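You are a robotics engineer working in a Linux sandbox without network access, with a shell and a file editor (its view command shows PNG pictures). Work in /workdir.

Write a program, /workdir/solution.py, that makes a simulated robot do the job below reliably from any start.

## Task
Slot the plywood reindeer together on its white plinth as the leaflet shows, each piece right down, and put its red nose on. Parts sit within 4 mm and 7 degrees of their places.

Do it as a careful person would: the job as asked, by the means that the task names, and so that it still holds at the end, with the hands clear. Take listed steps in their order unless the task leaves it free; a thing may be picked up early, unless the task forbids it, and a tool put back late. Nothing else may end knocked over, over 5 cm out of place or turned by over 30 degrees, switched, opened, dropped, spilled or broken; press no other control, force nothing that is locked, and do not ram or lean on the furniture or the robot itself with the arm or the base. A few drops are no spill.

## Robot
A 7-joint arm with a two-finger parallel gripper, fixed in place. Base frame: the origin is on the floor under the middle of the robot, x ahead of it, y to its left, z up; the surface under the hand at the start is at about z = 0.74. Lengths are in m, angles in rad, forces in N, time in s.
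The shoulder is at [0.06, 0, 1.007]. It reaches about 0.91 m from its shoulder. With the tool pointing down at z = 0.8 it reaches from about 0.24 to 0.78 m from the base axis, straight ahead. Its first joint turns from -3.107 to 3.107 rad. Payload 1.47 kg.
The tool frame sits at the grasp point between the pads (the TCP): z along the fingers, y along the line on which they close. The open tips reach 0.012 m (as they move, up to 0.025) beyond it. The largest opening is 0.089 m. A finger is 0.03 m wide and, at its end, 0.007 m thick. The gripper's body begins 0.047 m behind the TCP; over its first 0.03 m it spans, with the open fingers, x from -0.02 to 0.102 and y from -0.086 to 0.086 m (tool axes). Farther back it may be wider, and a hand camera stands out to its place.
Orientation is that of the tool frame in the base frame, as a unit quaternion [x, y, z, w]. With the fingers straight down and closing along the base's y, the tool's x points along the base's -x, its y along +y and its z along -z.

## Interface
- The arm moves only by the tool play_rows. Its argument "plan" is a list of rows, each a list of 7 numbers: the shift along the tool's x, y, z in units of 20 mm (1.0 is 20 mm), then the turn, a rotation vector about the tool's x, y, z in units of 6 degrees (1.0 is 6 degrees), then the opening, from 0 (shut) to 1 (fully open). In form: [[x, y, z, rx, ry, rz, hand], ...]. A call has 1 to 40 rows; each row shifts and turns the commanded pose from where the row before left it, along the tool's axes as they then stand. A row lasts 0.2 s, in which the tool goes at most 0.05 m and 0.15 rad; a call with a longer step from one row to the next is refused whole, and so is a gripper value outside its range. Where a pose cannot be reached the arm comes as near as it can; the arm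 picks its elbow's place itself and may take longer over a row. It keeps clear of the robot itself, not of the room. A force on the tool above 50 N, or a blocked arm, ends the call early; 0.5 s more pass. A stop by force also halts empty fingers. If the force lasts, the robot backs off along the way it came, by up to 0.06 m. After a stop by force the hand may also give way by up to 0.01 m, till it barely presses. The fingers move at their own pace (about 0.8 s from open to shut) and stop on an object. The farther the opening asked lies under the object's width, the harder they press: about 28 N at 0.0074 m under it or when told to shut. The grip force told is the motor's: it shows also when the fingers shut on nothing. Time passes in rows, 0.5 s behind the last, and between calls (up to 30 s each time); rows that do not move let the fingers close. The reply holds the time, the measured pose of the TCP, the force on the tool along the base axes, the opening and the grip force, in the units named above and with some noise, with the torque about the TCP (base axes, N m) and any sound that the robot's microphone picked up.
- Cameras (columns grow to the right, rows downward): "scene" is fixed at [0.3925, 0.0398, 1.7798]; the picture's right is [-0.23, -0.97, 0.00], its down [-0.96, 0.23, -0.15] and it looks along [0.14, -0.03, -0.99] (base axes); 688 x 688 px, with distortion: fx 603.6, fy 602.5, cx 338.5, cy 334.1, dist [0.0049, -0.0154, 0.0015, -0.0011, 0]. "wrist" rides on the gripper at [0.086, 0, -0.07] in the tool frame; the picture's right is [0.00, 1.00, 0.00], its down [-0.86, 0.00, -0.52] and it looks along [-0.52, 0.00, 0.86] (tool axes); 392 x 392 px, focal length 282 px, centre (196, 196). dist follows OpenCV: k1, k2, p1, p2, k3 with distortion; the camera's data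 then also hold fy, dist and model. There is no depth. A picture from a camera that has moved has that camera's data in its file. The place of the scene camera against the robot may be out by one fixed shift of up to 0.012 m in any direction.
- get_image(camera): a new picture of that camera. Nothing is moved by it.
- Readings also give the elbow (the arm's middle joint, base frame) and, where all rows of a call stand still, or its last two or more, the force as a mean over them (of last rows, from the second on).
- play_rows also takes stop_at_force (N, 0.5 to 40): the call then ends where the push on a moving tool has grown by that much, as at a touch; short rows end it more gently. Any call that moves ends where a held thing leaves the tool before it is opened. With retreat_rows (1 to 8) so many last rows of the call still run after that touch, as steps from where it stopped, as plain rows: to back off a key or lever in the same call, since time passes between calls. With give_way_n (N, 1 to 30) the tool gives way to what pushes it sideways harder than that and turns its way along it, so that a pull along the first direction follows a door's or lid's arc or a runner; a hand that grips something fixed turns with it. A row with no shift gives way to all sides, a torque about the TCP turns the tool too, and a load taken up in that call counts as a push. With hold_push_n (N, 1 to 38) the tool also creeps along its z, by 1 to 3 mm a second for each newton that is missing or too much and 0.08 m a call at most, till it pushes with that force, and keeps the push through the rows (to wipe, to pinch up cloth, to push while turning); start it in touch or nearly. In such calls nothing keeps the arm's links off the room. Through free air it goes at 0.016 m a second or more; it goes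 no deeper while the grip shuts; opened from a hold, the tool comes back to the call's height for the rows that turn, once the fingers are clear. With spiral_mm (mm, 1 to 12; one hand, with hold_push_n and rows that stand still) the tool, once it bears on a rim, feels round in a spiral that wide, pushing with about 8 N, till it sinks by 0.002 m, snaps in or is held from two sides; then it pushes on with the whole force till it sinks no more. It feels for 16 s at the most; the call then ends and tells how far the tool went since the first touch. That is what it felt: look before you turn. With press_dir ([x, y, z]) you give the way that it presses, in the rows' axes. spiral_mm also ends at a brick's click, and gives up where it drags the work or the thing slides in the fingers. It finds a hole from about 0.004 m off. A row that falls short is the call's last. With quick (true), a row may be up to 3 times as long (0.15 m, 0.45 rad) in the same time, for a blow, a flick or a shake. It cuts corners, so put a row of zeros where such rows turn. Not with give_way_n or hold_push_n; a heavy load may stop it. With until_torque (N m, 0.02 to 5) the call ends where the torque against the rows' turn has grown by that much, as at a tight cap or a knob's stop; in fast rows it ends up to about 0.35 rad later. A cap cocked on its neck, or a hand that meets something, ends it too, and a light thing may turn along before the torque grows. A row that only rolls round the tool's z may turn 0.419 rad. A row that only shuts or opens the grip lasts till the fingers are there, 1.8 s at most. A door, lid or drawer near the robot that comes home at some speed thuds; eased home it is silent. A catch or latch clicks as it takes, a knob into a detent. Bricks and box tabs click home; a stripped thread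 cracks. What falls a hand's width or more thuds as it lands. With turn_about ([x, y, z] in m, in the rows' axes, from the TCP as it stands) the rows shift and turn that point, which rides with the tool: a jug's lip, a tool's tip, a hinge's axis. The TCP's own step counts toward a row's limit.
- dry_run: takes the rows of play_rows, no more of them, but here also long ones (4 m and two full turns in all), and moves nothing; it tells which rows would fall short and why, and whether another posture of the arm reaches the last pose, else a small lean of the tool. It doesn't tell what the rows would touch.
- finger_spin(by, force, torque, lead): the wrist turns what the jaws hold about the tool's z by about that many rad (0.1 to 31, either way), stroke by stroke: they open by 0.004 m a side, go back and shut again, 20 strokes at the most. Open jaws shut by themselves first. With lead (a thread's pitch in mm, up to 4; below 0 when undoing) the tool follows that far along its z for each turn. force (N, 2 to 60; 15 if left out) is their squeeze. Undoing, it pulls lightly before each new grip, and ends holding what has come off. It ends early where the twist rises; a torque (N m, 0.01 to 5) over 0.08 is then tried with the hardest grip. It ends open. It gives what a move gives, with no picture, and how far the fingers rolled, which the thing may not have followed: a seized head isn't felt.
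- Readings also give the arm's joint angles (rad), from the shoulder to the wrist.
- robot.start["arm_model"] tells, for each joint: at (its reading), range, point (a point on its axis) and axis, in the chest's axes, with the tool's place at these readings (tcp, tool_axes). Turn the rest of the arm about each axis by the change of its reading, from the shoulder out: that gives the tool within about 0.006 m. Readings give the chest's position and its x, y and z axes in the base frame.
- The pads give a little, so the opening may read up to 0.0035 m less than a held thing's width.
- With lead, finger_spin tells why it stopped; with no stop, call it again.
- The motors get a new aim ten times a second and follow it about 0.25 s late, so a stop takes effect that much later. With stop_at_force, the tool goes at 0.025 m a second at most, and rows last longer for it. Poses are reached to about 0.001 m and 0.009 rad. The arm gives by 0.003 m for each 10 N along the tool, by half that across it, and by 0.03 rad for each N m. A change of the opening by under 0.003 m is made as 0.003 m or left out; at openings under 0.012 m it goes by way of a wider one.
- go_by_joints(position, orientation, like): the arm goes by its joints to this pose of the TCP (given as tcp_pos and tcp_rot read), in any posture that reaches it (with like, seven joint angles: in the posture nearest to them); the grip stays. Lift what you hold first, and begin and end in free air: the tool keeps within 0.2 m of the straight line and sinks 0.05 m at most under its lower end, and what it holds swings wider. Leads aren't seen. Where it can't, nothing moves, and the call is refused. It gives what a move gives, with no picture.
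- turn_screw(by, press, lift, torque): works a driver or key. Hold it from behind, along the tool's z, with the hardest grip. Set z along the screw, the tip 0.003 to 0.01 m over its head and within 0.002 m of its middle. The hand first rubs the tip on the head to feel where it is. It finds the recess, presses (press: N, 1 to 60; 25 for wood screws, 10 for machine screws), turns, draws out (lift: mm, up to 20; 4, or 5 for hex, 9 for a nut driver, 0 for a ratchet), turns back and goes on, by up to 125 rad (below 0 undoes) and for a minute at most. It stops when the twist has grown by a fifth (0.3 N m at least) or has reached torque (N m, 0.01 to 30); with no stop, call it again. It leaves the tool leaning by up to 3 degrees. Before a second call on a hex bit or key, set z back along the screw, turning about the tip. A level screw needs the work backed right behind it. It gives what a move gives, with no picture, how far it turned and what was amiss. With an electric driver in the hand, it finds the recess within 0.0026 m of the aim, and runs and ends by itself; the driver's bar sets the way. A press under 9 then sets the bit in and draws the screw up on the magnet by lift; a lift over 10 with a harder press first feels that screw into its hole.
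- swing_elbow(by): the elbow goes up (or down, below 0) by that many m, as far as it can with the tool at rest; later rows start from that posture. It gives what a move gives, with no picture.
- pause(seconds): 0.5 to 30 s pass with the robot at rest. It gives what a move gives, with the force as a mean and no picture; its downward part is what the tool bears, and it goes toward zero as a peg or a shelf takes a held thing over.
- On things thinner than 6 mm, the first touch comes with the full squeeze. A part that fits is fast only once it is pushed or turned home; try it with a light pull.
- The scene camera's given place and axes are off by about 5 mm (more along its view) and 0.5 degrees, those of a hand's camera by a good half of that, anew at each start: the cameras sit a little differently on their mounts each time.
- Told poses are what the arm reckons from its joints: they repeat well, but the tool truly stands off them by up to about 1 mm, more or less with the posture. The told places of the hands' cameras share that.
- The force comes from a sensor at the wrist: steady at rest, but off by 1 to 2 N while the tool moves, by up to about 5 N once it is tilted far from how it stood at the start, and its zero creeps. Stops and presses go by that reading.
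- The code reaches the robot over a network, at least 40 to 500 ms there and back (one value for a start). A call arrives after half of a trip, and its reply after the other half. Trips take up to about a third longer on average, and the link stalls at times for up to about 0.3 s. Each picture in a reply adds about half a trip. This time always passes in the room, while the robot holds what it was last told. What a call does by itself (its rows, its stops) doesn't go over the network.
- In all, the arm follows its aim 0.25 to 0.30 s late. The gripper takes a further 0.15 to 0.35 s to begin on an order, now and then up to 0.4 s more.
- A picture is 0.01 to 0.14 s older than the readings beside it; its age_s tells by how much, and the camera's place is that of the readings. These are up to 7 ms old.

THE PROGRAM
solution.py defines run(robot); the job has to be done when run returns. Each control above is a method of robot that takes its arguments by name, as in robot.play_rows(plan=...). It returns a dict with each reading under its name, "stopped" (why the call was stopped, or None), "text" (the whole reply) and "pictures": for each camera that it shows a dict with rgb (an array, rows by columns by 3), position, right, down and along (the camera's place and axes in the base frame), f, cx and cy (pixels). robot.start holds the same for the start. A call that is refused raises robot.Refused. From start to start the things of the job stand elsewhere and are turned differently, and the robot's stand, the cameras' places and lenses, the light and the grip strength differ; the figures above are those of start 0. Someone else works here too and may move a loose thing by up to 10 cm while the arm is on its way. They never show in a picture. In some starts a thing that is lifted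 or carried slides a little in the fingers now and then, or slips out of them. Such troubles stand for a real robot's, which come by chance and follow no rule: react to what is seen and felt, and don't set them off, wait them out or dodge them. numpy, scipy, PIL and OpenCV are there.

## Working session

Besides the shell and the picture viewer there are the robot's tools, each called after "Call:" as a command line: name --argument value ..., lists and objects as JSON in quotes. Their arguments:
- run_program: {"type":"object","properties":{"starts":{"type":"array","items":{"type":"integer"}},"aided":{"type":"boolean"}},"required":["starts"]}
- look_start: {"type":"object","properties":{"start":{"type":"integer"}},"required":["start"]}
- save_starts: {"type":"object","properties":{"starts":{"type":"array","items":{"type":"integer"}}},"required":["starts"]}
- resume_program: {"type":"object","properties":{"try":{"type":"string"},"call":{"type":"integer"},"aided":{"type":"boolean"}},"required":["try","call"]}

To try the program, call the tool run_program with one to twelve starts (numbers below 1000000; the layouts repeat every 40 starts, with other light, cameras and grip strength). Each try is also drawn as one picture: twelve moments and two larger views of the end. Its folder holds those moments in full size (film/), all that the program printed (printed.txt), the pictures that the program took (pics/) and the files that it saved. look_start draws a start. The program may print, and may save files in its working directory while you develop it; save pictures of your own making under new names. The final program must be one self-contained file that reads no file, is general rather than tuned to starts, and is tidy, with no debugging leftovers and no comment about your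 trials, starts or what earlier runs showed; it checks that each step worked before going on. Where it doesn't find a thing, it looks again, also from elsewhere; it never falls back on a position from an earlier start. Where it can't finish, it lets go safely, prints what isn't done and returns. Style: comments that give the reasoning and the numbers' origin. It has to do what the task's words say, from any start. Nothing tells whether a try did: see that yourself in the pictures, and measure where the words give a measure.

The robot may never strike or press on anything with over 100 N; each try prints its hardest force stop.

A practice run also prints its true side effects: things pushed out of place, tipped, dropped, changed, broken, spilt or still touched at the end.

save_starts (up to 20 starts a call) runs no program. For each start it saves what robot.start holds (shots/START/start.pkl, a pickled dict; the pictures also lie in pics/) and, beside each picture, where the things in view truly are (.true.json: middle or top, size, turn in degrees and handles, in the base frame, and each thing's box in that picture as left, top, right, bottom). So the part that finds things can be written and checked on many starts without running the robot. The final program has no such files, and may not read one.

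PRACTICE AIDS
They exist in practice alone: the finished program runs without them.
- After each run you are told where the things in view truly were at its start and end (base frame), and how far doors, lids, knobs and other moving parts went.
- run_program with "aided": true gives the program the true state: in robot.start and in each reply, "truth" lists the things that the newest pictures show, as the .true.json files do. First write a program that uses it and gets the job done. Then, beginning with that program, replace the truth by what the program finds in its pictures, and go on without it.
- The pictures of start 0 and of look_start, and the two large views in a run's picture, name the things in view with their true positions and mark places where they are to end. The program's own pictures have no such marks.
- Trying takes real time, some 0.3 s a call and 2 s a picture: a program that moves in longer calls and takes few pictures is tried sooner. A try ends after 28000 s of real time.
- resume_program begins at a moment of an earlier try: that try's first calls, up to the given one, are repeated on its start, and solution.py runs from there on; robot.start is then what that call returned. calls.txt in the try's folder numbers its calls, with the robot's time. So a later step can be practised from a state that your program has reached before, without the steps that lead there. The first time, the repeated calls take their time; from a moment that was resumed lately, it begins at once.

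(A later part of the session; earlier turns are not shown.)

```bash
cd /workdir && cat src/d_arm.py
```

```text
# --------------------------------------------------------------------------------------------------
# Moving
# --------------------------------------------------------------------------------------------------

OPEN = 88.8  # the widest opening


class Setback(Exception):
    """A step did not work. The job goes on from a new look at things."""


class NoWay(Setback):
    """No clear way was found; the arm has not moved."""


def hand_pose(place, yaw, lean=0):
    """Fingers down; at yaw 180 they close along y and the camera is on the far side. A lean tips
    the hand toward the camera's side, which lowers the camera."""
    return pose(place, z=yaw, y=180 - lean)


def view_pose(target, distance, yaw, pitch):
    """The tool's pose when the camera looks at target, pitch degrees off straight down."""
    camera = pose(target, z=yaw, y=180 - pitch) @ pose((0, 0, -distance), z=90)
    return camera @ inv(MOUNT)


def swing_and_spin(T):
    """The tool's attitude as a swing away from straight down, and a spin about the upright that
    is counted from 'camera away from the robot', where the last joint is in mid range."""
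    swing = turn_between(-UP, T[..., :3, 2])
    x_axis = Rotation.from_rotvec(-swing, degrees=True).apply(T[..., :3, 0].copy())
    return swing, wrap(heading(x_axis) - heading(T[..., :3, 3]))


def between(a, b, step):
    """Poses from a (left out) to b, at most step mm and 7 degrees apart. The hand never spins
    through 'camera toward the robot', where the last joint has its ends."""
    ends = []
    for T in (a, b):
        swing, spin = swing_and_spin(T)
        ends.append(np.r_[T[:3, 3], swing, 180 + spin + heading(T[:3, 3])])
    change = ends[1] - ends[0]
    count = int(max(norm(change[:3]) / step, (norm(change[3:6]) + abs(change[6])) / 7)) + 1
    return [twisted(v[:6]) @ hand_pose((0, 0, 0), v[6]) for v in np.linspace(*ends, count + 1)[1:]]


class Arm:
    """The robot's calls, in millimetres and poses."""

    def __init__(self, robot):
        self.robot, self.reply = robot, robot.start
        self.shoulder = 1000 * np.add(robot.start["chest position"], robot.start["arm_model"]["point"][1])
        self.opening = OPEN  # as asked for

    @property
    def pose(self):
        T = pose(1000 * np.array(self.reply["tcp_pos"]))
        T[:3, :3] = Rotation.from_quat(self.reply["tcp_rot"]).as_matrix()
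        return T

    @property
    def width(self):
        return 1000 * self.reply["width"]

    @property
    def elbow(self):
        return 1000 * np.array(self.reply["elbow"])

    def call(self, control, **arguments):
        try:
            return getattr(self.robot, control)(**arguments)
        except self.robot.Refused as refusal:
            raise NoWay(f"{control} was refused: {refusal}") from None

    def rows(self, path):
        poses = np.array([self.pose, *path])
        steps = twist_of(inv(poses[:-1]) @ poses[1:]) / [20, 20, 20, 6, 6, 6]
        return [[*map(float, step), float(self.opening / OPEN)] for step in steps]

    def can_follow(self, path):
        """Asks the robot whether all of the path is in reach; one call takes 40 rows."""
        path = [path[i] for i in np.unique(np.linspace(0, len(path) - 1, 40).round().astype(int))]
        return "every row is in reach" in self.call("dry_run", plan=self.rows(path))["text"]

    def play(self, rows, **guard):
        """Gives whether the guard ended the rows; any other stop is a setback."""
        for first in range(0, len(rows), 40):
            self.reply = self.call("play_rows", plan=rows[first:first + 40], **guard)
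            stopped = self.reply["stopped"]
            if stopped and (not guard or "left the tool" in stopped):
                raise Setback(stopped)
            if stopped:
                return True
        return False

    def follow(self, path, touch=None):
        """Goes along the path and comes to rest. With touch (N) it goes slowly and stops at that
        force; gives whether it did."""
        rows = self.rows([*path, path[-1], path[-1]])
        touched = self.play(rows, stop_at_force=touch) if touch else self.play(rows)
        if not touched and norm(self.pose[:3, 3] - path[-1][:3, 3]) > 12:
            raise Setback("the arm fell short of its goal")
        return touched

    def straight(self, goal, step=15, touch=None):
        return self.follow(between(self.pose, goal, step), touch)

    def feel_for_hole(self):
        """Presses down lightly and feels round in a spiral, 4 mm wide."""
        self.play(self.rows([self.pose] * 3), hold_push_n=6, spiral_mm=4, press_dir=(-self.pose[2, :3]).tolist())

    def grip(self, opening):
        self.opening = min(opening, OPEN)
        self.play([[0, 0, 0, 0, 0, 0, float(self.opening / OPEN)]])

    def unfold(self, goal):
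        """Goes to goal by the joints, into the posture that has the elbow up and all joints in mid
        range. On straight paths the arm picks its own posture, which drifts toward their ends."""
        bearing = float(np.radians(heading(goal[:3, 3])))
        turn = Rotation.from_matrix(goal[:3, :3]).as_quat()
        self.reply = self.call("go_by_joints", position=(goal[:3, 3] / 1000).tolist(),
                               orientation=turn.tolist(), like=[bearing, 0, 0, 2, 0, 1, bearing])
        if self.reply["stopped"]:
            raise Setback(self.reply["stopped"])
        self.reply = self.call("pause", seconds=0.5)

    def raise_elbow(self, height):
        self.reply = self.call("swing_elbow", by=float(height / 1000))

    def picture(self):
        raw = self.call("get_image", camera="wrist")["pictures"]["wrist"]
        return Picture(raw, self.pose[:3, 3], self.width)
```

```bash
cd /workdir && cat src/e_plan.py
```

```text
# --------------------------------------------------------------------------------------------------
# Planning: where the hand has room, how to take a piece, and where to put it
# --------------------------------------------------------------------------------------------------

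# The hand behind the fingers, as boxes in the tool frame: palm, body, a block opposite the camera,
# the camera, its bracket, and the wrist. Measured in scene pictures, with 3 mm added all round.
HAND = np.array([((-25, 25), (-53, 53), (-90, -46)), ((-40, 40), (-53, 53), (-163, -87)),
                 ((-61, -27), (-23, 23), (-138, -82)), ((69, 120), (-20, 20), (-108, -65)),
                 ((34, 93), (-9, 9), (-143, -82)), ((-51, 51), (-51, 51), (-293, -157))])
GAP = 9.0  # how much wider than a piece the fingers open
STANDOFF = 40.0  # the straight way to and from a grip
LIFT = 25.0  # the straight way up from where a piece lies; rails and pegs are 12 mm high at most
HOVER = 40.0  # a carried piece comes no nearer to its slot at speed, since it may have slid down

Grip = namedtuple("Grip", "pose width cost")  # the tool's pose in the piece's frame
# target: the piece's pose at the end; short: how far over that it is let go; seats: into its slot?
Transfer = namedtuple("Transfer", "grip target short seats")


def hand_limits(opening, margin, sweep=0.0):
    """Lower and upper corners of the hand's boxes, grown by margin and drawn out backward by sweep."""
    limits = np.vstack([finger_limits(opening), HAND]) + [-margin, margin]
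    return limits[..., 0] - [0, 0, sweep], limits[..., 1]


def any_inside(points, low, high):
    near = points[((points > low.min(0)) & (points < high.max(0))).all(1)][:, None]
    return ((near > low) & (near < high)).all(2).any()


def pinch(width, lean, depth):
    """The tool's pose for a pinch at the origin of a frame whose z points down and whose y is the
    closing line. The pads' lowest corner is depth under the origin, and the strip of the pads that
    is level with the origin is centred on it."""
    pad = apply(pose(y=-lean), lattice(np.linspace(-15, 15, 31), [0], np.linspace(-25, 0, 26)))
    down = depth - pad[:, 2].max()
    middle = pad[abs(pad[:, 2] + down) < 3, 0].mean()
    return pose((-middle, 0, down), y=-lean) @ pose((0, 0, -fingertip(width)))


# Near the table the hand can lean 60 degrees with the camera on top, and 30 with it underneath.
LEANS = (0, -15, 15, -22, 22, -30, 30, -45, -60)


def plate_grips(piece):
    """Grips by the faces, from any side; and by the edges, which can turn a lying piece upright."""
    grips = []
    for rank, (x, z) in enumerate(FACE_HOLDS[piece.kind]):
        for turn, yaw in lattice(np.arange(-180, 180, 10), (0, 180)):
            # Turned about a point of the pads, 10 mm behind the tips.
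            T = pose((x, 0, z + 10), y=turn) @ hand_pose((0, 0, fingertip(PLY) - 10), yaw)
            grips.append(Grip(T, PLY, 6 * rank))
    for rank, (x, z, direction, width) in enumerate(EDGE_HOLDS[piece.kind]):
        # The tips stop 1.5 or 3 mm short of the far face, which may lie on the table.
        pinches = [(pinch(width, lean, PLY / 2 - short), 8 * short) for lean in LEANS for short in (1.5, 3)]
        for face, flip, shift in lattice((-90, 90), (0, 180), (0, -4, 4, -8, 8)):
            frame = pose((x, 0, z), y=-direction, x=face, z=90 + flip) @ pose((shift, 0, 0))
            grips += [Grip(frame @ T, width, 40 + 10 * rank + 2 * abs(shift) + cost) for T, cost in pinches]
    return grips


def ball_grips(piece):
    """Grips from all round, but for those that would put a pad on the flat."""
    width, grips = 2 * NOSE.radius, []
    pinches = [(pinch(width, lean, depth), 6 * (7 - depth)) for lean in LEANS for depth in (7, 4.5)]
    for yaw, shift in lattice(np.arange(0, 360, 15), (0, -6, 6)):
        frame = inv(piece.pose) @ hand_pose(piece.place, yaw) @ pose((shift, 0, 0))
        if abs(frame[2, 1]) < 0.65:  # the flat spans 36 degrees round the axis; this keeps 13 off it
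            grips += [Grip(frame @ T, width, 3 * abs(shift) + cost) for T, cost in pinches]
    return grips


class Space:
    """The free space among the known things, with one of them left out."""

    def __init__(self, board, plinth, things, shoulder):
        cloud = np.vstack([apply(thing.pose, thing.skin) for thing in (board, *things)])
        self.cloud = cloud[np.argsort(cloud[:, 2])]
        self.tree = cKDTree(self.cloud, balanced_tree=False, compact_nodes=False)
        self.board, self.plinth, self.shoulder = board, plinth, shoulder
        self.table = board.pose[2, 3] - BOARD_THICKNESS

    def heights(self, points):
        """How high the points are over what lies under them: the table, the board or the plinth."""
        heights = points[:, 2] - self.table
        for slab in (self.board, self.plinth):
            local = apply(inv(slab.pose), points)
            heights = np.where((abs(local[:, :2]) < slab.shapes[0].high).all(1), local[:, 2], heights)
        return heights

    def gap(self, points, most):
        """How near the points come to anything, up to most."""
        gaps, _ = self.tree.query(points, distance_upper_bound=most)
        return min(gaps.min(), points[:, 2].min() - self.table, most)

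    def bears(self, piece):
        """Whether the piece could rest where it is thought to be, neither sunk in nor afloat,
        allowing for the error of pictures from afar."""
        points = apply(piece.pose, piece.skin)
        return (self.heights(points) < -5).mean() < 0.15 and self.gap(points, 15) < 15

    def posture(self, T):
        """With the elbow up: the elbow, the wrist joint, how much reach is left, and the wrist's
        bend and roll. From the arm's model: the links are 298 and 351 mm long, the forearm's axis
        is 12.75 degrees off its link, and the wrist joint is 247 behind and 76 beside the TCP."""
        def across(v, axis):
            return unit(v - dot(v, axis)[..., None] * axis)

        z = T[..., :3, 2]
        point = T[..., :3, 3] - 247 * z - self.shoulder
        forearm = unit(unit(point) - 0.5 * UP)
        for _ in range(3):
            wrist = point - 76 * across(forearm, z)
            span = norm(wrist, axis=-1, keepdims=True)
            line, above = unit(wrist), across(UP, unit(wrist))
            angle = np.arccos(np.clip((351 ** 2 + span ** 2 - 298 ** 2) / (2 * 351 * span), -1, 1))
            forearm = np.cos(angle + 0.2225) * line - np.sin(angle + 0.2225) * above
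        elbow = wrist + 351 * (np.sin(angle) * above - np.cos(angle) * line)
        roll = angle_between(across(z, forearm), -across(line + above, forearm))
        return elbow + self.shoulder, wrist + self.shoulder, 649 - span[..., 0], angle_between(forearm, z), roll

    def strain(self, T):
        """How awkward a pose is, in degrees of lean; infinite where the arm should not go. A wrist
        that is nearly straight, or rolled far, would have to spin fast for a small move."""
        _, _, reach, bend, roll = self.posture(T)
        swing, spin = swing_and_spin(T)
        lean = norm(swing, axis=-1)
        cost = (0.6 * lean + 45 * ramp(reach, 32, 6) + 50 * ramp(bend, 32, 10) + 40 * ramp(roll, 80, 125)
                + 0.05 * abs(spin) + 40 * ramp(abs(spin), 120, 160))
        return np.where((reach > 6) & (bend > 10) & (roll < 125) & (abs(spin) < 160) & (lean < 95), cost, np.inf)

    def clear(self, T, opening, margin, sweep=0.0):
        """Whether hand and forearm stay margin away from everything, and within the table's ends."""
        low, high = hand_limits(opening, margin, sweep)
        corners = apply(T, np.where(lattice(*[(0, 1)] * 3)[:, None], high, low).reshape(-1, 3))
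        lowest = corners[:, 2].min()
        if lowest < self.table or abs(apply(inv(self.board.pose), corners)[:, 0]).max() > TABLE_END:
            return False
        points = self.cloud[np.searchsorted(self.cloud[:, 2], lowest):]
        if any_inside(apply(inv(T), points), low, high):
            return False
        # The wrist joint's housing is up to 75 mm thick from its middle, the forearm less.
        elbow, wrist, *_ = self.posture(T)
        gaps, _ = self.tree.query(np.linspace(wrist, elbow, 7)[:5], distance_upper_bound=90)
        return gaps.min() > 75 + margin

    def within_reach(self, T):
        """The pose, drawn in toward the shoulder as far as is needed."""
        while self.posture(T)[2] < 15:
            T = pose(10 * unit(self.shoulder - T[:3, 3]) * [1, 1, 0]) @ T
        return T

    def gate(self, T, opening):
        """The pose drawn back along the fingers till the hand is 8 mm clear of everything, or as
        far as it has room to. Between there and T the hand moves straight and slowly."""
        for back in range(10, 160, 10):
            farther = T @ pose((0, 0, -10))
            if back > STANDOFF and (self.clear(T, opening, 8) or not self.clear(farther, opening, 0)):
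                break
            if self.posture(farther)[2] < 3:
                break
            T = farther
        return T

    def route(self, start, goal, opening, load=None):
        """The lowest way, up, across and down, that keeps 25 mm from everything once it is away
        from its ends, or less if it must; None if there is none. load: a held piece's points in
        the tool frame."""
        def passable(T):
            away = min(norm(T[:3, 3] - start[:3, 3]) - 6, norm(T[:3, 3] - goal[:3, 3]))
            margin = np.clip(0.5 * away, -3, most)
            return (self.posture(T)[2] > 2 and self.clear(T, opening, margin)
                    and (load is None or margin <= 0 or self.gap(apply(T, load), margin) == margin))

        def free(a, b):
            path = between(a, b, 12)  # tried in a scattered order, which finds a hindrance sooner
            return all(passable(path[i]) for i in np.argsort(np.arange(len(path)) % 5, kind="stable"))

        def corner(end, height):
            """Straight over an end if that can be reached from it, else off to one side."""
            slants = np.array([(0, 0, 1), (0, -0.4, 1), (0, 0.4, 1), (-0.4, 0, 1), (0.4, 0, 1)])
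            corners = (self.within_reach(pose(slant * (height - end[2, 3])) @ end) for slant in slants)
            return next((T for T in corners if free(end, T)), None)

        def through(*stops):
            """Each leg ends with two rows at rest, or the lagging arm would cut the corner."""
            step = 1.5 * most + 5 if load is None else most + 5
            return [T for a, b in zip(stops, stops[1:]) for T in (*between(a, b, step), b, b)][:-2]

        top = max(start[2, 3], goal[2, 3])
        for most in (25, 12, 5, 2):
            if free(start, goal):
                return through(start, goal)
            for height in np.arange(top, max(top + 1, self.table + 400), 30):
                a, b = corner(start, height), corner(goal, height)
                if a is not None and b is not None and free(a, b):
                    return through(start, a, b, goal)
        return None


class Planner:
    """Lists ways to move one piece nearer to its seat, the best first."""

    def __init__(self, piece, space, failed=()):
        """failed: poses of the tool in which taking the piece has not worked."""
        self.piece, self.space, self.failed = piece, space, failed
        self.grips = plate_grips(piece) if piece.flat else ball_grips(piece)
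        self.seats = piece.parent.pose @ piece.seat @ piece.twins
        self.fits, self.takes = {}, {}

    @cached_property
    def lift(self):
        """How far the piece is lifted straight up: till it is 6 mm clear of everything, which takes
        longer if it is stuck in a slot; under an overhang, only to where it is freest."""
        skin, core = apply(self.piece.pose, self.piece.skin), apply(self.piece.pose, self.piece.core)
        options = []
        for height in range(5, 80, 5):
            if height > 5 and self.space.gap(core + height * UP, 2) < 2:
                break
            options.append((-self.space.gap(skin + height * UP, 6), abs(height - LIFT), height))
        return min(options)[2]

    def sorted_grips(self, grips, *places):
        """(cost, grip, places) for all picks of one pose from each stack of places, by rising cost."""
        poses, costs = np.array([g.pose for g in grips]), np.array([g.cost for g in grips], float)
        for stack in places:
            strains = self.space.strain((stack[None] @ poses[:, None]).reshape(-1, 4, 4))
            costs = costs[..., None] + strains.reshape(len(grips), *[1] * (costs.ndim - 1), -1)
        for flat in np.argsort(costs, None)[:np.isfinite(costs).sum()]:
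            index, *picks = np.unravel_index(flat, costs.shape)
            if self.fits_hand(grips[index]):
                yield costs.flat[flat], grips[index], *(stack[pick] for stack, pick in zip(places, picks))

    def fits_hand(self, grip):
        """Whether the open hand gets round the piece without touching it."""
        if id(grip) not in self.fits:
            points = apply(inv(grip.pose), self.piece.skin)
            self.fits[id(grip)] = not any_inside(points, *hand_limits(grip.width + GAP, 1.0, STANDOFF))
        return self.fits[id(grip)]

    def can_take(self, grip, place, lift):
        """Whether the hand has room to come in, close, and lift the piece from place."""
        key, T, clear = (id(grip), place.tobytes()), place @ grip.pose, self.space.clear
        if key not in self.takes:
            self.takes[key] = (all(norm(twist_of(inv(T) @ other)) > 12 for other in self.failed)
                               and clear(T, grip.width, 0.6) and clear(T, grip.width + GAP, 0.6, STANDOFF)
                               and clear(raised(T, lift), grip.width, 1.0)
                               and self.space.strain(T @ pose((0, 0, -STANDOFF))) < np.inf)
        return self.takes[key]

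    def shortfall(self, grip, target, seats):
        """How far over target the hand must let go to have room; None if that is too far. In a
        slot, the piece slides the rest of the way if it is 9 mm in; elsewhere it may drop 8 mm."""
        def has_room(height):
            T = raised(target @ grip.pose, height)
            return clear(T, grip.width, margin) and clear(T, grip.width + GAP, margin, STANDOFF)

        clear, margin = self.space.clear, 1.2 if seats else 0.6
        most, top = (self.piece.travel - 9, self.piece.travel + HOVER) if seats else (8, LIFT)
        above = [raised(target @ grip.pose, height) for height in spaced(most, top, 12)]
        if not (has_room(most) and self.space.strain(above[-1]) < np.inf
                and all(clear(T, grip.width, margin) for T in above)):
            return None
        return next(height for height in spaced(0, most, 2) if has_room(height))

    def spots(self):
        """Places on the bare table before the board, the nearest first."""
        spots = apply(self.space.board.pose, lattice((-300, -150, 0, 150, 300), [-235], [-BOARD_THICKNESS]))
        return spots[np.argsort(norm(spots - self.piece.place, axis=1))]

    def resting(self, turns, spot):
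        """Poses of the piece with these attitudes, resting on the table at spot."""
        poses = turns.copy()
        poses[:, :3, 3] = 0
        poses[:, :3, 3] = spot - apply(poses, self.piece.middle) * [1, 1, 0]
        poses[:, 2, 3] -= apply(poses, self.piece.skin)[..., 2].min(1) - spot[2]
        return poses

    def transfers(self):
        here = self.piece.pose[None]
        # The nose goes onto its peg only from an upright stand, where its axis is known exactly.
        if self.piece.flat or angle_between(here[0, :3, 2], UP) < 10:
            yield from self.ways_to_seat(here)
        takes = list(islice((grip for _, grip, _ in self.sorted_grips(self.grips, here)
                             if self.can_take(grip, here[0], self.lift)), 150))
        if takes:
            yield from self.ways_to_lay_out(takes) if self.piece.flat else self.ways_to_right(takes)
            yield from self.ways_to_set_down(takes, here[0])

    def ways_to_seat(self, here):
        """Each millimetre that the piece is left to slide by itself counts as 2 degrees of lean."""
        found = []
        for cost, grip, place, seat in self.sorted_grips(self.grips, here, self.seats):
            short = self.shortfall(grip, seat, True) if self.can_take(grip, place, self.lift) else None
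            if short is not None:
                found.append((cost + 1.2 * short, Transfer(grip, seat, short, True)))
                found.sort(key=lambda way: way[0])
            while found and found[0][0] <= cost:
                yield found.pop(0)[1]
        yield from (transfer for _, transfer in found)

    def ways_to_lay_out(self, takes):
        """A plate is laid flat in the open, turned so that it can go to its seat from there."""
        seating = list(islice((grip for _, grip, seat in self.sorted_grips(self.grips, self.seats)
                               if grip.width > PLY and self.shortfall(grip, seat, True) is not None), 30))
        turns = np.array([pose(z=yaw, x=face) for yaw in range(0, 360, 15) for face in (-90, 90)])
        rests = np.vstack([self.resting(turns, spot) for spot in self.spots()])
        tried = set()
        for _, onward, rest in self.sorted_grips(seating, rests) if seating else ():
            if rest.tobytes() not in tried and self.can_take(onward, rest, LIFT):
                tried.add(rest.tobytes())
                yield from islice(self.ways_to_rest(takes, rest[None]), 2)

    def ways_to_right(self, takes):
        """The nose is set down as near upright as the hand can turn it: within 25 degrees it
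        rights itself, else the next transfer goes on from where it settles."""
        options = []
        for grip, lean in ((grip, lean) for grip in takes for lean in LEANS):
            tilt = angle_between((hand_pose((0, 0, 0), 0, lean) @ inv(grip.pose))[:3, 2], UP)
            options.append((3 * max(tilt, 6) + 0.4 * abs(lean) + grip.cost, grip, lean))
        for _, grip, lean in sorted(options, key=lambda option: option[0])[:60]:
            turns = np.array([hand_pose((0, 0, 0), yaw, lean) @ inv(grip.pose) for yaw in range(0, 360, 30)])
            rests = np.vstack([self.resting(turns, spot) for spot in self.spots()])
            yield from islice(self.ways_to_rest([grip], rests), 1)

    def ways_to_set_down(self, grips, place):
        """The piece is moved into the open as it is, to settle there as it will."""
        turns = np.array([pose(z=yaw) @ place for yaw in range(0, 360, 45)])
        for spot in self.spots():
            yield from self.ways_to_rest(grips[:20], self.resting(turns, spot))

    def ways_to_rest(self, grips, rests):
        for _, grip, rest in self.sorted_grips(grips, rests):
            short = self.shortfall(grip, rest, False)
            if short is not None and self.space.gap(apply(raised(rest, 12), self.piece.skin), 10) == 10:
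                yield Transfer(grip, rest, short, False)
```

```bash
cd /workdir && cat src/f_job.py
```

```text
# --------------------------------------------------------------------------------------------------
# The job
# --------------------------------------------------------------------------------------------------

TABLE = 740.0  # roughly, as the task gives it; the board's height is measured
HIGH = TABLE + 360  # up here the hand is well over the reindeer and the leaflet (both 270 mm)
HOME = hand_pose((560, 0, HIGH), 180)
SURE = 0.55  # the share of edges that agree is 0.7 to 0.95 for a right pose, under 0.45 for a wrong one
GONE = 0.35  # with a smaller share, a thing is not where it was
TOUCH = 4.0  # N: twice the force reading's error while the tool moves
AIM = 10.0  # how far over the mouth of its slot a piece is aimed
# The slots' chamfers take in a piece that is 2 mm off, so a miss is tried again in such steps.
RETRIES = [(0, 0), (0, 0), (2, 0), (-2, 0), (0, 2), (0, -2)]
STEPS = 70  # the job takes 16 steps if all goes well, and a slip adds three or four


class Job:
    def __init__(self, robot):
        self.arm = Arm(robot)
        self.board, self.plinth, self.pieces = make_kit()
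        self.eyes = Eyes(self.board, [self.plinth, *self.pieces])
        self.seated = []
        self.surveys = 0
        self.unsure = True  # whether things may have moved since the last survey
        self.nose_stand = None  # where the nose stood at first, upright on a peg
        self.first_hold = None  # the picture of a piece just gripped, and its pose in the hand then
        self.failed = []  # poses of the tool in which taking a piece has just failed

    def space(self, without=None):
        return Space(self.board, self.plinth, self.eyes.others(without), self.arm.shoulder)

    @property
    def held(self):
        return next((piece for piece in self.pieces if piece.held), None)

    def route(self, goal):
        """A way round everything to goal, with the fingers as they are and whatever they hold."""
        piece = self.held
        load = apply(piece.pose, piece.skin) if piece else None
        return self.space(piece).route(self.arm.pose, goal, self.arm.width, load)

    def go(self, goal):
        arm, path = self.arm, self.route(goal)
        # The route is clear only with the elbow up.
        sag = self.space(self.held).posture(arm.pose)[0][2] - arm.elbow[2]
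        if sag > 60:
            arm.raise_elbow(sag)
        if path is None or not arm.can_follow(path):
            raise NoWay("there is no clear way")
        arm.follow(path)

    def rise(self):
        """Takes the hand up over everything; straight up and gently if it is hemmed in."""
        arm = self.arm
        if self.board.pose is not None and arm.pose[2, 3] < HIGH - 20:
            top = self.space(self.held).within_reach(raised(arm.pose, HIGH - arm.pose[2, 3]))
            path = self.route(top)
            if path:
                arm.follow(path)
            elif arm.straight(top, 5, touch=2 * TOUCH):
                raise Setback("the hand is caught")

    def go_home(self):
        self.rise()
        self.arm.unfold(HOME)

    # Looking --------------------------------------------------------------------------------------

    def survey(self):
        """Pictures of the whole work place from 460 mm up. The camera zigzags, since from places
        in one line a plate can look edge on in all pictures. Every other survey is taken from
        other places, to see what the last had hidden."""
        self.go_home()
        self.arm.grip(OPEN)
        self.surveys += 1
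        pictures = []
        for index, y in enumerate(np.linspace(-400, 400, 6)):
            near = (index + self.surveys) % 2
            self.arm.unfold(view_pose((470 if near else 590, y, TABLE), 460, 180, 0))
            pictures.append(self.arm.picture())
        self.arm.unfold(HOME)
        return pictures

    def look_at(self, thing, count, pitches=(5, 25, 40, 55)):
        """Pictures from count places that show much of the thing and lie well apart."""
        arm, space, (points, areas) = self.arm, self.space(), thing.patches
        points, areas = apply(thing.pose, points), areas @ thing.pose[:3, :3].T
        distance = 125 + 1.1 * thing.shapes[0].radius
        views = np.array([view_pose(thing.place, distance + farther, yaw, pitch)
                          for farther, yaw, pitch in lattice((0, 70), np.arange(0, 360, 30), pitches)])
        strains = space.strain(views)
        usable = [i for i in np.flatnonzero(strains < np.inf)
                  if all(space.clear(views[i], opening, 20) for opening in (OPEN, 0))]
        views, eyes = views[usable], apply(views[usable], self.eyes.mount[:3, 3])
        shown = np.array([np.maximum(dot(areas, unit(eye - points)), 0)
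                          @ ~self.eyes.hidden(view, points + 1.5 * unit(areas), self.eyes.others(thing))
                          / norm(eye - thing.place) for view, eye in zip(views, eyes)])
        worth = np.sqrt(shown / shown.max(initial=1e-9)) - 0.003 * strains[usable]
        pictures = []
        while len(pictures) < count and (worth > 0).any():
            turns = abs(swing_and_spin(views)[1] - swing_and_spin(arm.pose)[1])
            best = np.where(worth > 0, worth * (1 - 0.002 * turns), -1).argmax()
            try:
                self.go(views[best])
            except NoWay:
                worth[best] = 0
                continue
            if arm.opening < OPEN:
                arm.grip(OPEN)  # so that the fingers are out of the picture's middle
            pictures.append(arm.picture())
            worth = worth * ramp(angle_between(eyes - thing.place, eyes[best] - thing.place), 10, 60)
        return pictures

    def find_plinth(self, pictures):
        """Finds the plinth anywhere on the board; what is built on it goes along."""
        eyes, plinth, before = self.eyes, self.plinth, self.plinth.pose
        eyes.find_slab(plinth, pictures, self.board.pose[2, 3] + PLINTH_HEIGHT)
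        if eyes.fit([plinth], pictures, [5, 5, 10, 0.03, 0.03, 2], (8, 4, 2)) < SURE:
            plinth.pose = before
            raise Setback("the plinth was not found")
        for piece in self.seated:
            piece.pose = plinth.pose @ inv(before) @ piece.pose
        self.board.pose[2, 3] = plinth.pose[2, 3] - PLINTH_HEIGHT

    def search(self, piece, pictures, around=None):
        """Searches the pictures for the piece: at its seat, and all over the table or near a point."""
        space, before = self.space(piece), piece.pose
        places = lattice(np.arange(200, 950, 7), np.arange(-750, 750, 7), space.table + np.arange(5, 250, 7))
        x, y, _ = apply(inv(self.board.pose), places).T
        keep = (abs(x) < TABLE_END) & ((y < 165) | (abs(x) > 310))  # not in the leaflet
        # Only the reindeer stands higher than the tallest piece.
        keep &= (places[:, 2] < space.table + 130) | (norm((places - self.plinth.place)[:, :2], axis=1) < 150)
        if around is not None:
            keep &= norm(places - around, axis=1) < 130
        lots = self.eyes.guesses(piece, pictures, places[keep])
        if piece.parent is self.plinth or piece.parent in self.seated:
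            lots.append(((piece.parent.pose @ piece.seat)[None], np.array([2, 2, 6, 4, 4, 2])))
        found = self.eyes.search(piece, pictures, lots, space.bears) > SURE
        piece.pose = piece.pose if found else before
        return found

    def find_pieces(self, pictures):
        """Checks all pieces, and searches for those that are not where they were: the largest
        first, since a small one would also fit on a large one of its colour."""
        for piece in sorted(self.pieces, key=lambda piece: -len(piece.skin)):
            before = piece.pose
            there = before is not None and self.eyes.fit([piece], pictures, [1.5, 1.5, 1.5, 1, 1, 1], (3, 2)) > GONE
            piece.pose = before
            if not there:
                self.search(piece, pictures)
                self.seated = [other for other in self.seated if other is not piece]

    def get_bearings(self):
        """Calibrates the camera, and finds the board, the plinth and the pieces."""
        eyes, board = self.eyes, self.board
        pictures = self.survey()
        if eyes.calibrate(pictures) < SURE:
            raise Setback("the fingers were not found in the pictures")
        eyes.find_slab(board, pictures, TABLE + BOARD_THICKNESS)
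        eyes.balance_white(pictures)
        self.find_plinth(pictures)
        eyes.fit([board], pictures, [5, 5, 0.01, 0.01, 0.01, 2], (8, 4, 2))
        # What is fixed to the board shares its pose, and so follows when its height is corrected.
        eyes.things.append(make_leaflet(board))
        self.find_pieces(pictures)
        eyes.things.append(make_racks(board, self.plinth, self.pieces))
        nose = self.pieces[-1]
        self.nose_stand = None if nose.pose is None else nose.place

    def look_round(self):
        if self.plinth.pose is None:
            return self.get_bearings()
        pictures = self.survey()
        if self.measure_reindeer(pictures) < GONE:
            self.find_plinth(pictures)
        self.find_pieces(pictures)

    def measure_reindeer(self, pictures):
        """Fits what is built so far, as one; then the body alone, which has play on the legs."""
        agreement = self.eyes.fit([self.plinth, *self.seated], pictures, [1, 1, 0.7, 0.1, 0.1, 0.3], (4, 2))
        for body in (piece for piece in self.seated if piece.kind == "body"):
            agreement = min(agreement, self.eyes.fit([body], pictures, [0.7, 0.5, 0.3, 0.5, 0.2, 0.5], (3, 2)))
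        self.board.pose[2, 3] = self.plinth.pose[2, 3] - PLINTH_HEIGHT
        return agreement

    def measure(self, piece, pictures):
        """Whether the piece is in the pictures, about where it was thought to be."""
        if norm((piece.place - self.plinth.place)[:2]) < 150:
            self.measure_reindeer(pictures)
        turn = 3 if piece.flat else 0.01
        if self.eyes.fit([piece], pictures, [3, 3, 3, turn, turn, turn], (8, 4, 2), pose(piece.place)) < SURE:
            return False
        # A plate that lies flat tells the height of the floor just there, for the fingertips' sake.
        error = self.space(piece).heights(piece.place[None])[0] - PLY / 2
        if abs(error) < 4 and abs(piece.pose[2, 1]) > 0.998:
            self.board.pose[2, 3] += error
        return True

    def locate(self, piece):
        """Measures the piece from close by. If it is not there, searches round about."""
        for _ in range(0 if piece.pose is None else 3):
            pictures, expected = self.look_at(piece, 2), piece.place
            if self.measure(piece, pictures):
                return
            if not self.search(piece, pictures, expected):
                break
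        piece.pose = None
        raise Setback(f"the {piece.name} was not found")

    def is_seated(self, piece):
        """Right down (1.5 mm), and within well under the 4 mm and 7 degrees that the task allows."""
        error = inv(piece.parent.pose @ piece.seat @ piece.twins) @ piece.pose
        shift = apply(error, piece.middle) - piece.middle
        turn = norm(twist_of(error)[:, 3:], axis=1) * piece.flat
        return ((norm(shift, axis=1) < 3) & (shift[:, 2] < 1.5) & (turn < 5)).any()

    def track(self, piece):
        """Looks how the held piece sits in the fingers now, and gives the picture."""
        picture = self.arm.picture()
        first_picture, piece.pose = self.first_hold
        piece.pose = self.eyes.find_slide(piece, first_picture, picture) @ piece.pose
        self.fit_in_hand(piece, picture)
        return picture

    def fit_in_hand(self, piece, picture):
        """Only a plate that is held by its edges shows well enough to be moved far by the fit."""
        play = 1.5 if piece.flat and self.arm.width > PLY + 3 else 0.15
        turn = np.array([0.4, 1.5 * play, 0.4]) * (1 if piece.flat else 0.01)
        self.eyes.fit([piece], [picture], [play, 0.5, play, *turn], about=pose((0, 0, 15)))

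    # Handling -------------------------------------------------------------------------------------

    def choose(self, piece):
        """The best transfer for which there is a clear way that the arm can follow, and its lift."""
        space, planner = self.space(), Planner(piece, self.space(piece), self.failed)
        for transfer in islice(planner.transfers(), 25):
            grip, start = transfer.grip, piece.pose @ transfer.grip.pose
            lifted, end = raised(start, planner.lift), transfer.target @ grip.pose
            there = space.route(self.arm.pose, space.gate(start, grip.width + GAP), grip.width + GAP)
            onward = there and planner.space.route(lifted, raised(end, self.hover(piece, transfer)),
                                                   grip.width, apply(inv(grip.pose), piece.skin))
            if onward and self.arm.can_follow([*there, start, start, *onward, raised(end, transfer.short)]):
                return transfer, planner.lift
        self.failed.clear()
        raise Setback(f"there is no room to take the {piece.name}")

    @staticmethod
    def hover(piece, transfer):
        return piece.travel + HOVER if transfer.seats else HOVER

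    def take(self, piece, grip, lift):
        arm = self.arm
        self.failed.append(piece.pose @ grip.pose)
        arm.grip(grip.width + GAP)
        gate = inv(piece.pose) @ self.space().gate(piece.pose @ grip.pose, arm.opening)
        self.go(piece.pose @ gate)
        # The arm's own error changes with its posture, so the last look is taken from here.
        turn = 0.5 if piece.flat else 0.01
        if self.eyes.fit([piece], [arm.picture()], [0.7, 0.7, 0.4, turn, turn, turn], (4, 2), pose(piece.place)) < GONE:
            raise Setback(f"the {piece.name} is no longer where it was")
        goal = piece.pose @ grip.pose
        arm.straight(piece.pose @ gate)
        if arm.straight(goal, 5, touch=1.5 * TOUCH):
            # Close to the goal, it is the table under the fingertips: they come just off it.
            if norm(arm.pose[:3, 3] - goal[:3, 3]) > 3:
                raise Setback("the fingers met something on their way in")
            arm.straight(raised(arm.pose, 1))
        arm.grip(0)
        if abs(arm.width - grip.width) > (2 if grip.width == PLY else 7):
            raise Setback(f"the fingers closed to {arm.width:.0f} mm, not {grip.width:.0f}")
        # The pads draw the piece into their middle and in line with them.
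        piece.pose, piece.held = pose((inv(arm.pose) @ goal)[:3, 3] * [1, 0, 1]) @ inv(grip.pose), True
        picture = arm.picture()
        self.fit_in_hand(piece, picture)
        self.first_hold = picture, piece.pose
        arm.straight(raised(arm.pose, lift), 6)
        self.failed.clear()

    def deliver(self, piece, transfer):
        self.track(piece)
        self.go(raised(transfer.target @ inv(piece.pose), self.hover(piece, transfer)))
        (self.insert if transfer.seats else self.set_down)(piece, transfer)

    def lower(self, goal, lowest):
        """Goes down over goal till the piece touches, but no lower than lowest."""
        return self.arm.straight(raised(goal, lowest[2, 3] - goal[2, 3]), 3, touch=TOUCH)

    def insert(self, piece, transfer):
        """Lowers the piece into its slot, gently; after a miss it looks and tries again."""
        def is_in():
            """From 6 mm in, the slot guides the piece and it slides home by its own weight."""
            return arm.pose[2, 3] - goal[2, 3] < piece.travel - 6

        arm, twin = self.arm, inv(piece.parent.pose @ piece.seat) @ transfer.target
        arm.straight(raised(arm.pose, AIM - HOVER), 5, touch=TOUCH)
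        for offset in RETRIES:
            if self.measure_reindeer([self.track(piece)]) < GONE:
                raise Setback("the reindeer is not as it was")
            seat = piece.parent.pose @ pose((*offset, 0)) @ piece.seat @ twin
            goal = seat @ inv(piece.pose)
            arm.straight(raised(goal, piece.travel + 5), 5, touch=TOUCH)
            # A piece can only have slid down, so it touches before the hand is as low as planned.
            self.lower(goal, raised(seat @ transfer.grip.pose, transfer.short))
            # The mortises have no chamfer. Feeling round would twist a piece held off its middle.
            if not is_in() and piece.kind == "legs":
                arm.feel_for_hole()
            if is_in():
                return self.release(piece, seat)
            arm.straight(raised(arm.pose, AIM), 5)
        raise Setback(f"the {piece.name} does not go into its slot")

    def set_down(self, piece, transfer):
        self.track(piece)
        goal = transfer.target @ inv(piece.pose)
        self.arm.straight(raised(goal, LIFT), 5, touch=TOUCH)
        touched = self.lower(goal, raised(transfer.target @ transfer.grip.pose, transfer.short - 0.5))
        self.release(piece, raised(self.arm.pose @ piece.pose, 0 if touched else -transfer.short))

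    def release(self, piece, place):
        piece.pose, piece.held = place, False
        self.withdraw()

    def withdraw(self):
        """Opens the fingers a little, and draws the hand back along them."""
        arm = self.arm
        if arm.opening == 0:
            arm.grip(arm.width + GAP)
        arm.straight(self.space().gate(arm.pose, arm.opening), 10)

    def put_aside(self, piece):
        """Sets a held piece down on the bare table, to be taken anew."""
        self.go_home()
        self.track(piece)
        grip = Grip(inv(piece.pose), self.arm.width, 0)
        for transfer in islice(Planner(piece, self.space(piece)).ways_to_set_down([grip], HOME @ piece.pose), 8):
            with suppress(NoWay):
                return self.deliver(piece, transfer)
        raise Setback(f"there is no room to set the {piece.name} down")

    def back_off(self):
        """After a setback: notes whether the piece is lost, and takes an empty hand out of the way."""
        piece, self.unsure = self.held, True
        if piece and self.arm.width < PLY / 2:
            piece.pose, piece.held = None, False
        if not self.held and self.plinth.pose is not None and self.arm.pose[2, 3] < HIGH - 20:
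            with suppress(Setback):
                self.withdraw()

    # Step by step ---------------------------------------------------------------------------------

    @property
    def missing(self):
        return [piece for piece in self.pieces if piece not in self.seated]

    def advance(self, piece):
        """Ticks the piece off if it is seen to be in its seat; else moves it there, or nearer."""
        self.locate(piece)
        if self.is_seated(piece):
            self.seated.append(piece)
            return
        if not piece.flat and (self.nose_stand is None or norm(piece.place - self.nose_stand) > 6):
            self.eyes.find_axis(piece, self.look_at(piece, 2) + self.look_at(piece, 4, pitches=[55]))
        transfer, lift = self.choose(piece)
        self.take(piece, transfer.grip, lift)
        self.deliver(piece, transfer)

    def inspect(self):
        """Looks at the whole reindeer once more, since a later piece may have moved an earlier one."""
        pictures = self.look_at(next(piece for piece in self.pieces if piece.kind == "body"), 3)
        self.measure_reindeer(pictures)
        for piece in self.pieces:
            turn = 1 if piece.flat else 0.01
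            agreement = self.eyes.fit([piece], pictures, [1, 1, 1, turn, turn, turn], (4, 2), pose(piece.place))
            if agreement < GONE or not self.is_seated(piece):
                self.seated.remove(piece)
        return not self.missing

    def step(self):
        """Does the next thing that is due. Gives whether the reindeer is finished."""
        if self.held:
            self.put_aside(self.held)
        elif self.unsure:
            self.look_round()
            self.unsure = False
        elif self.missing:
            self.advance(self.missing[0])
        else:
            return self.inspect()
        return False

    def finish(self):
        """Leaves the hand empty and clear of everything."""
        with suppress(Setback):
            if self.held:
                self.put_aside(self.held)
        with suppress(Setback):
            self.go_home()


def run(robot):
    job = Job(robot)
    for _ in range(STEPS):
        try:
            if job.step():
                break
        except Setback as setback:
            print(f"Setback: {setback}")
            job.back_off()
    job.finish()
    if job.missing:
        print("Not done. Not in place:", ", ".join(piece.name for piece in job.missing))
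    else:
        print("The reindeer is finished.")
```

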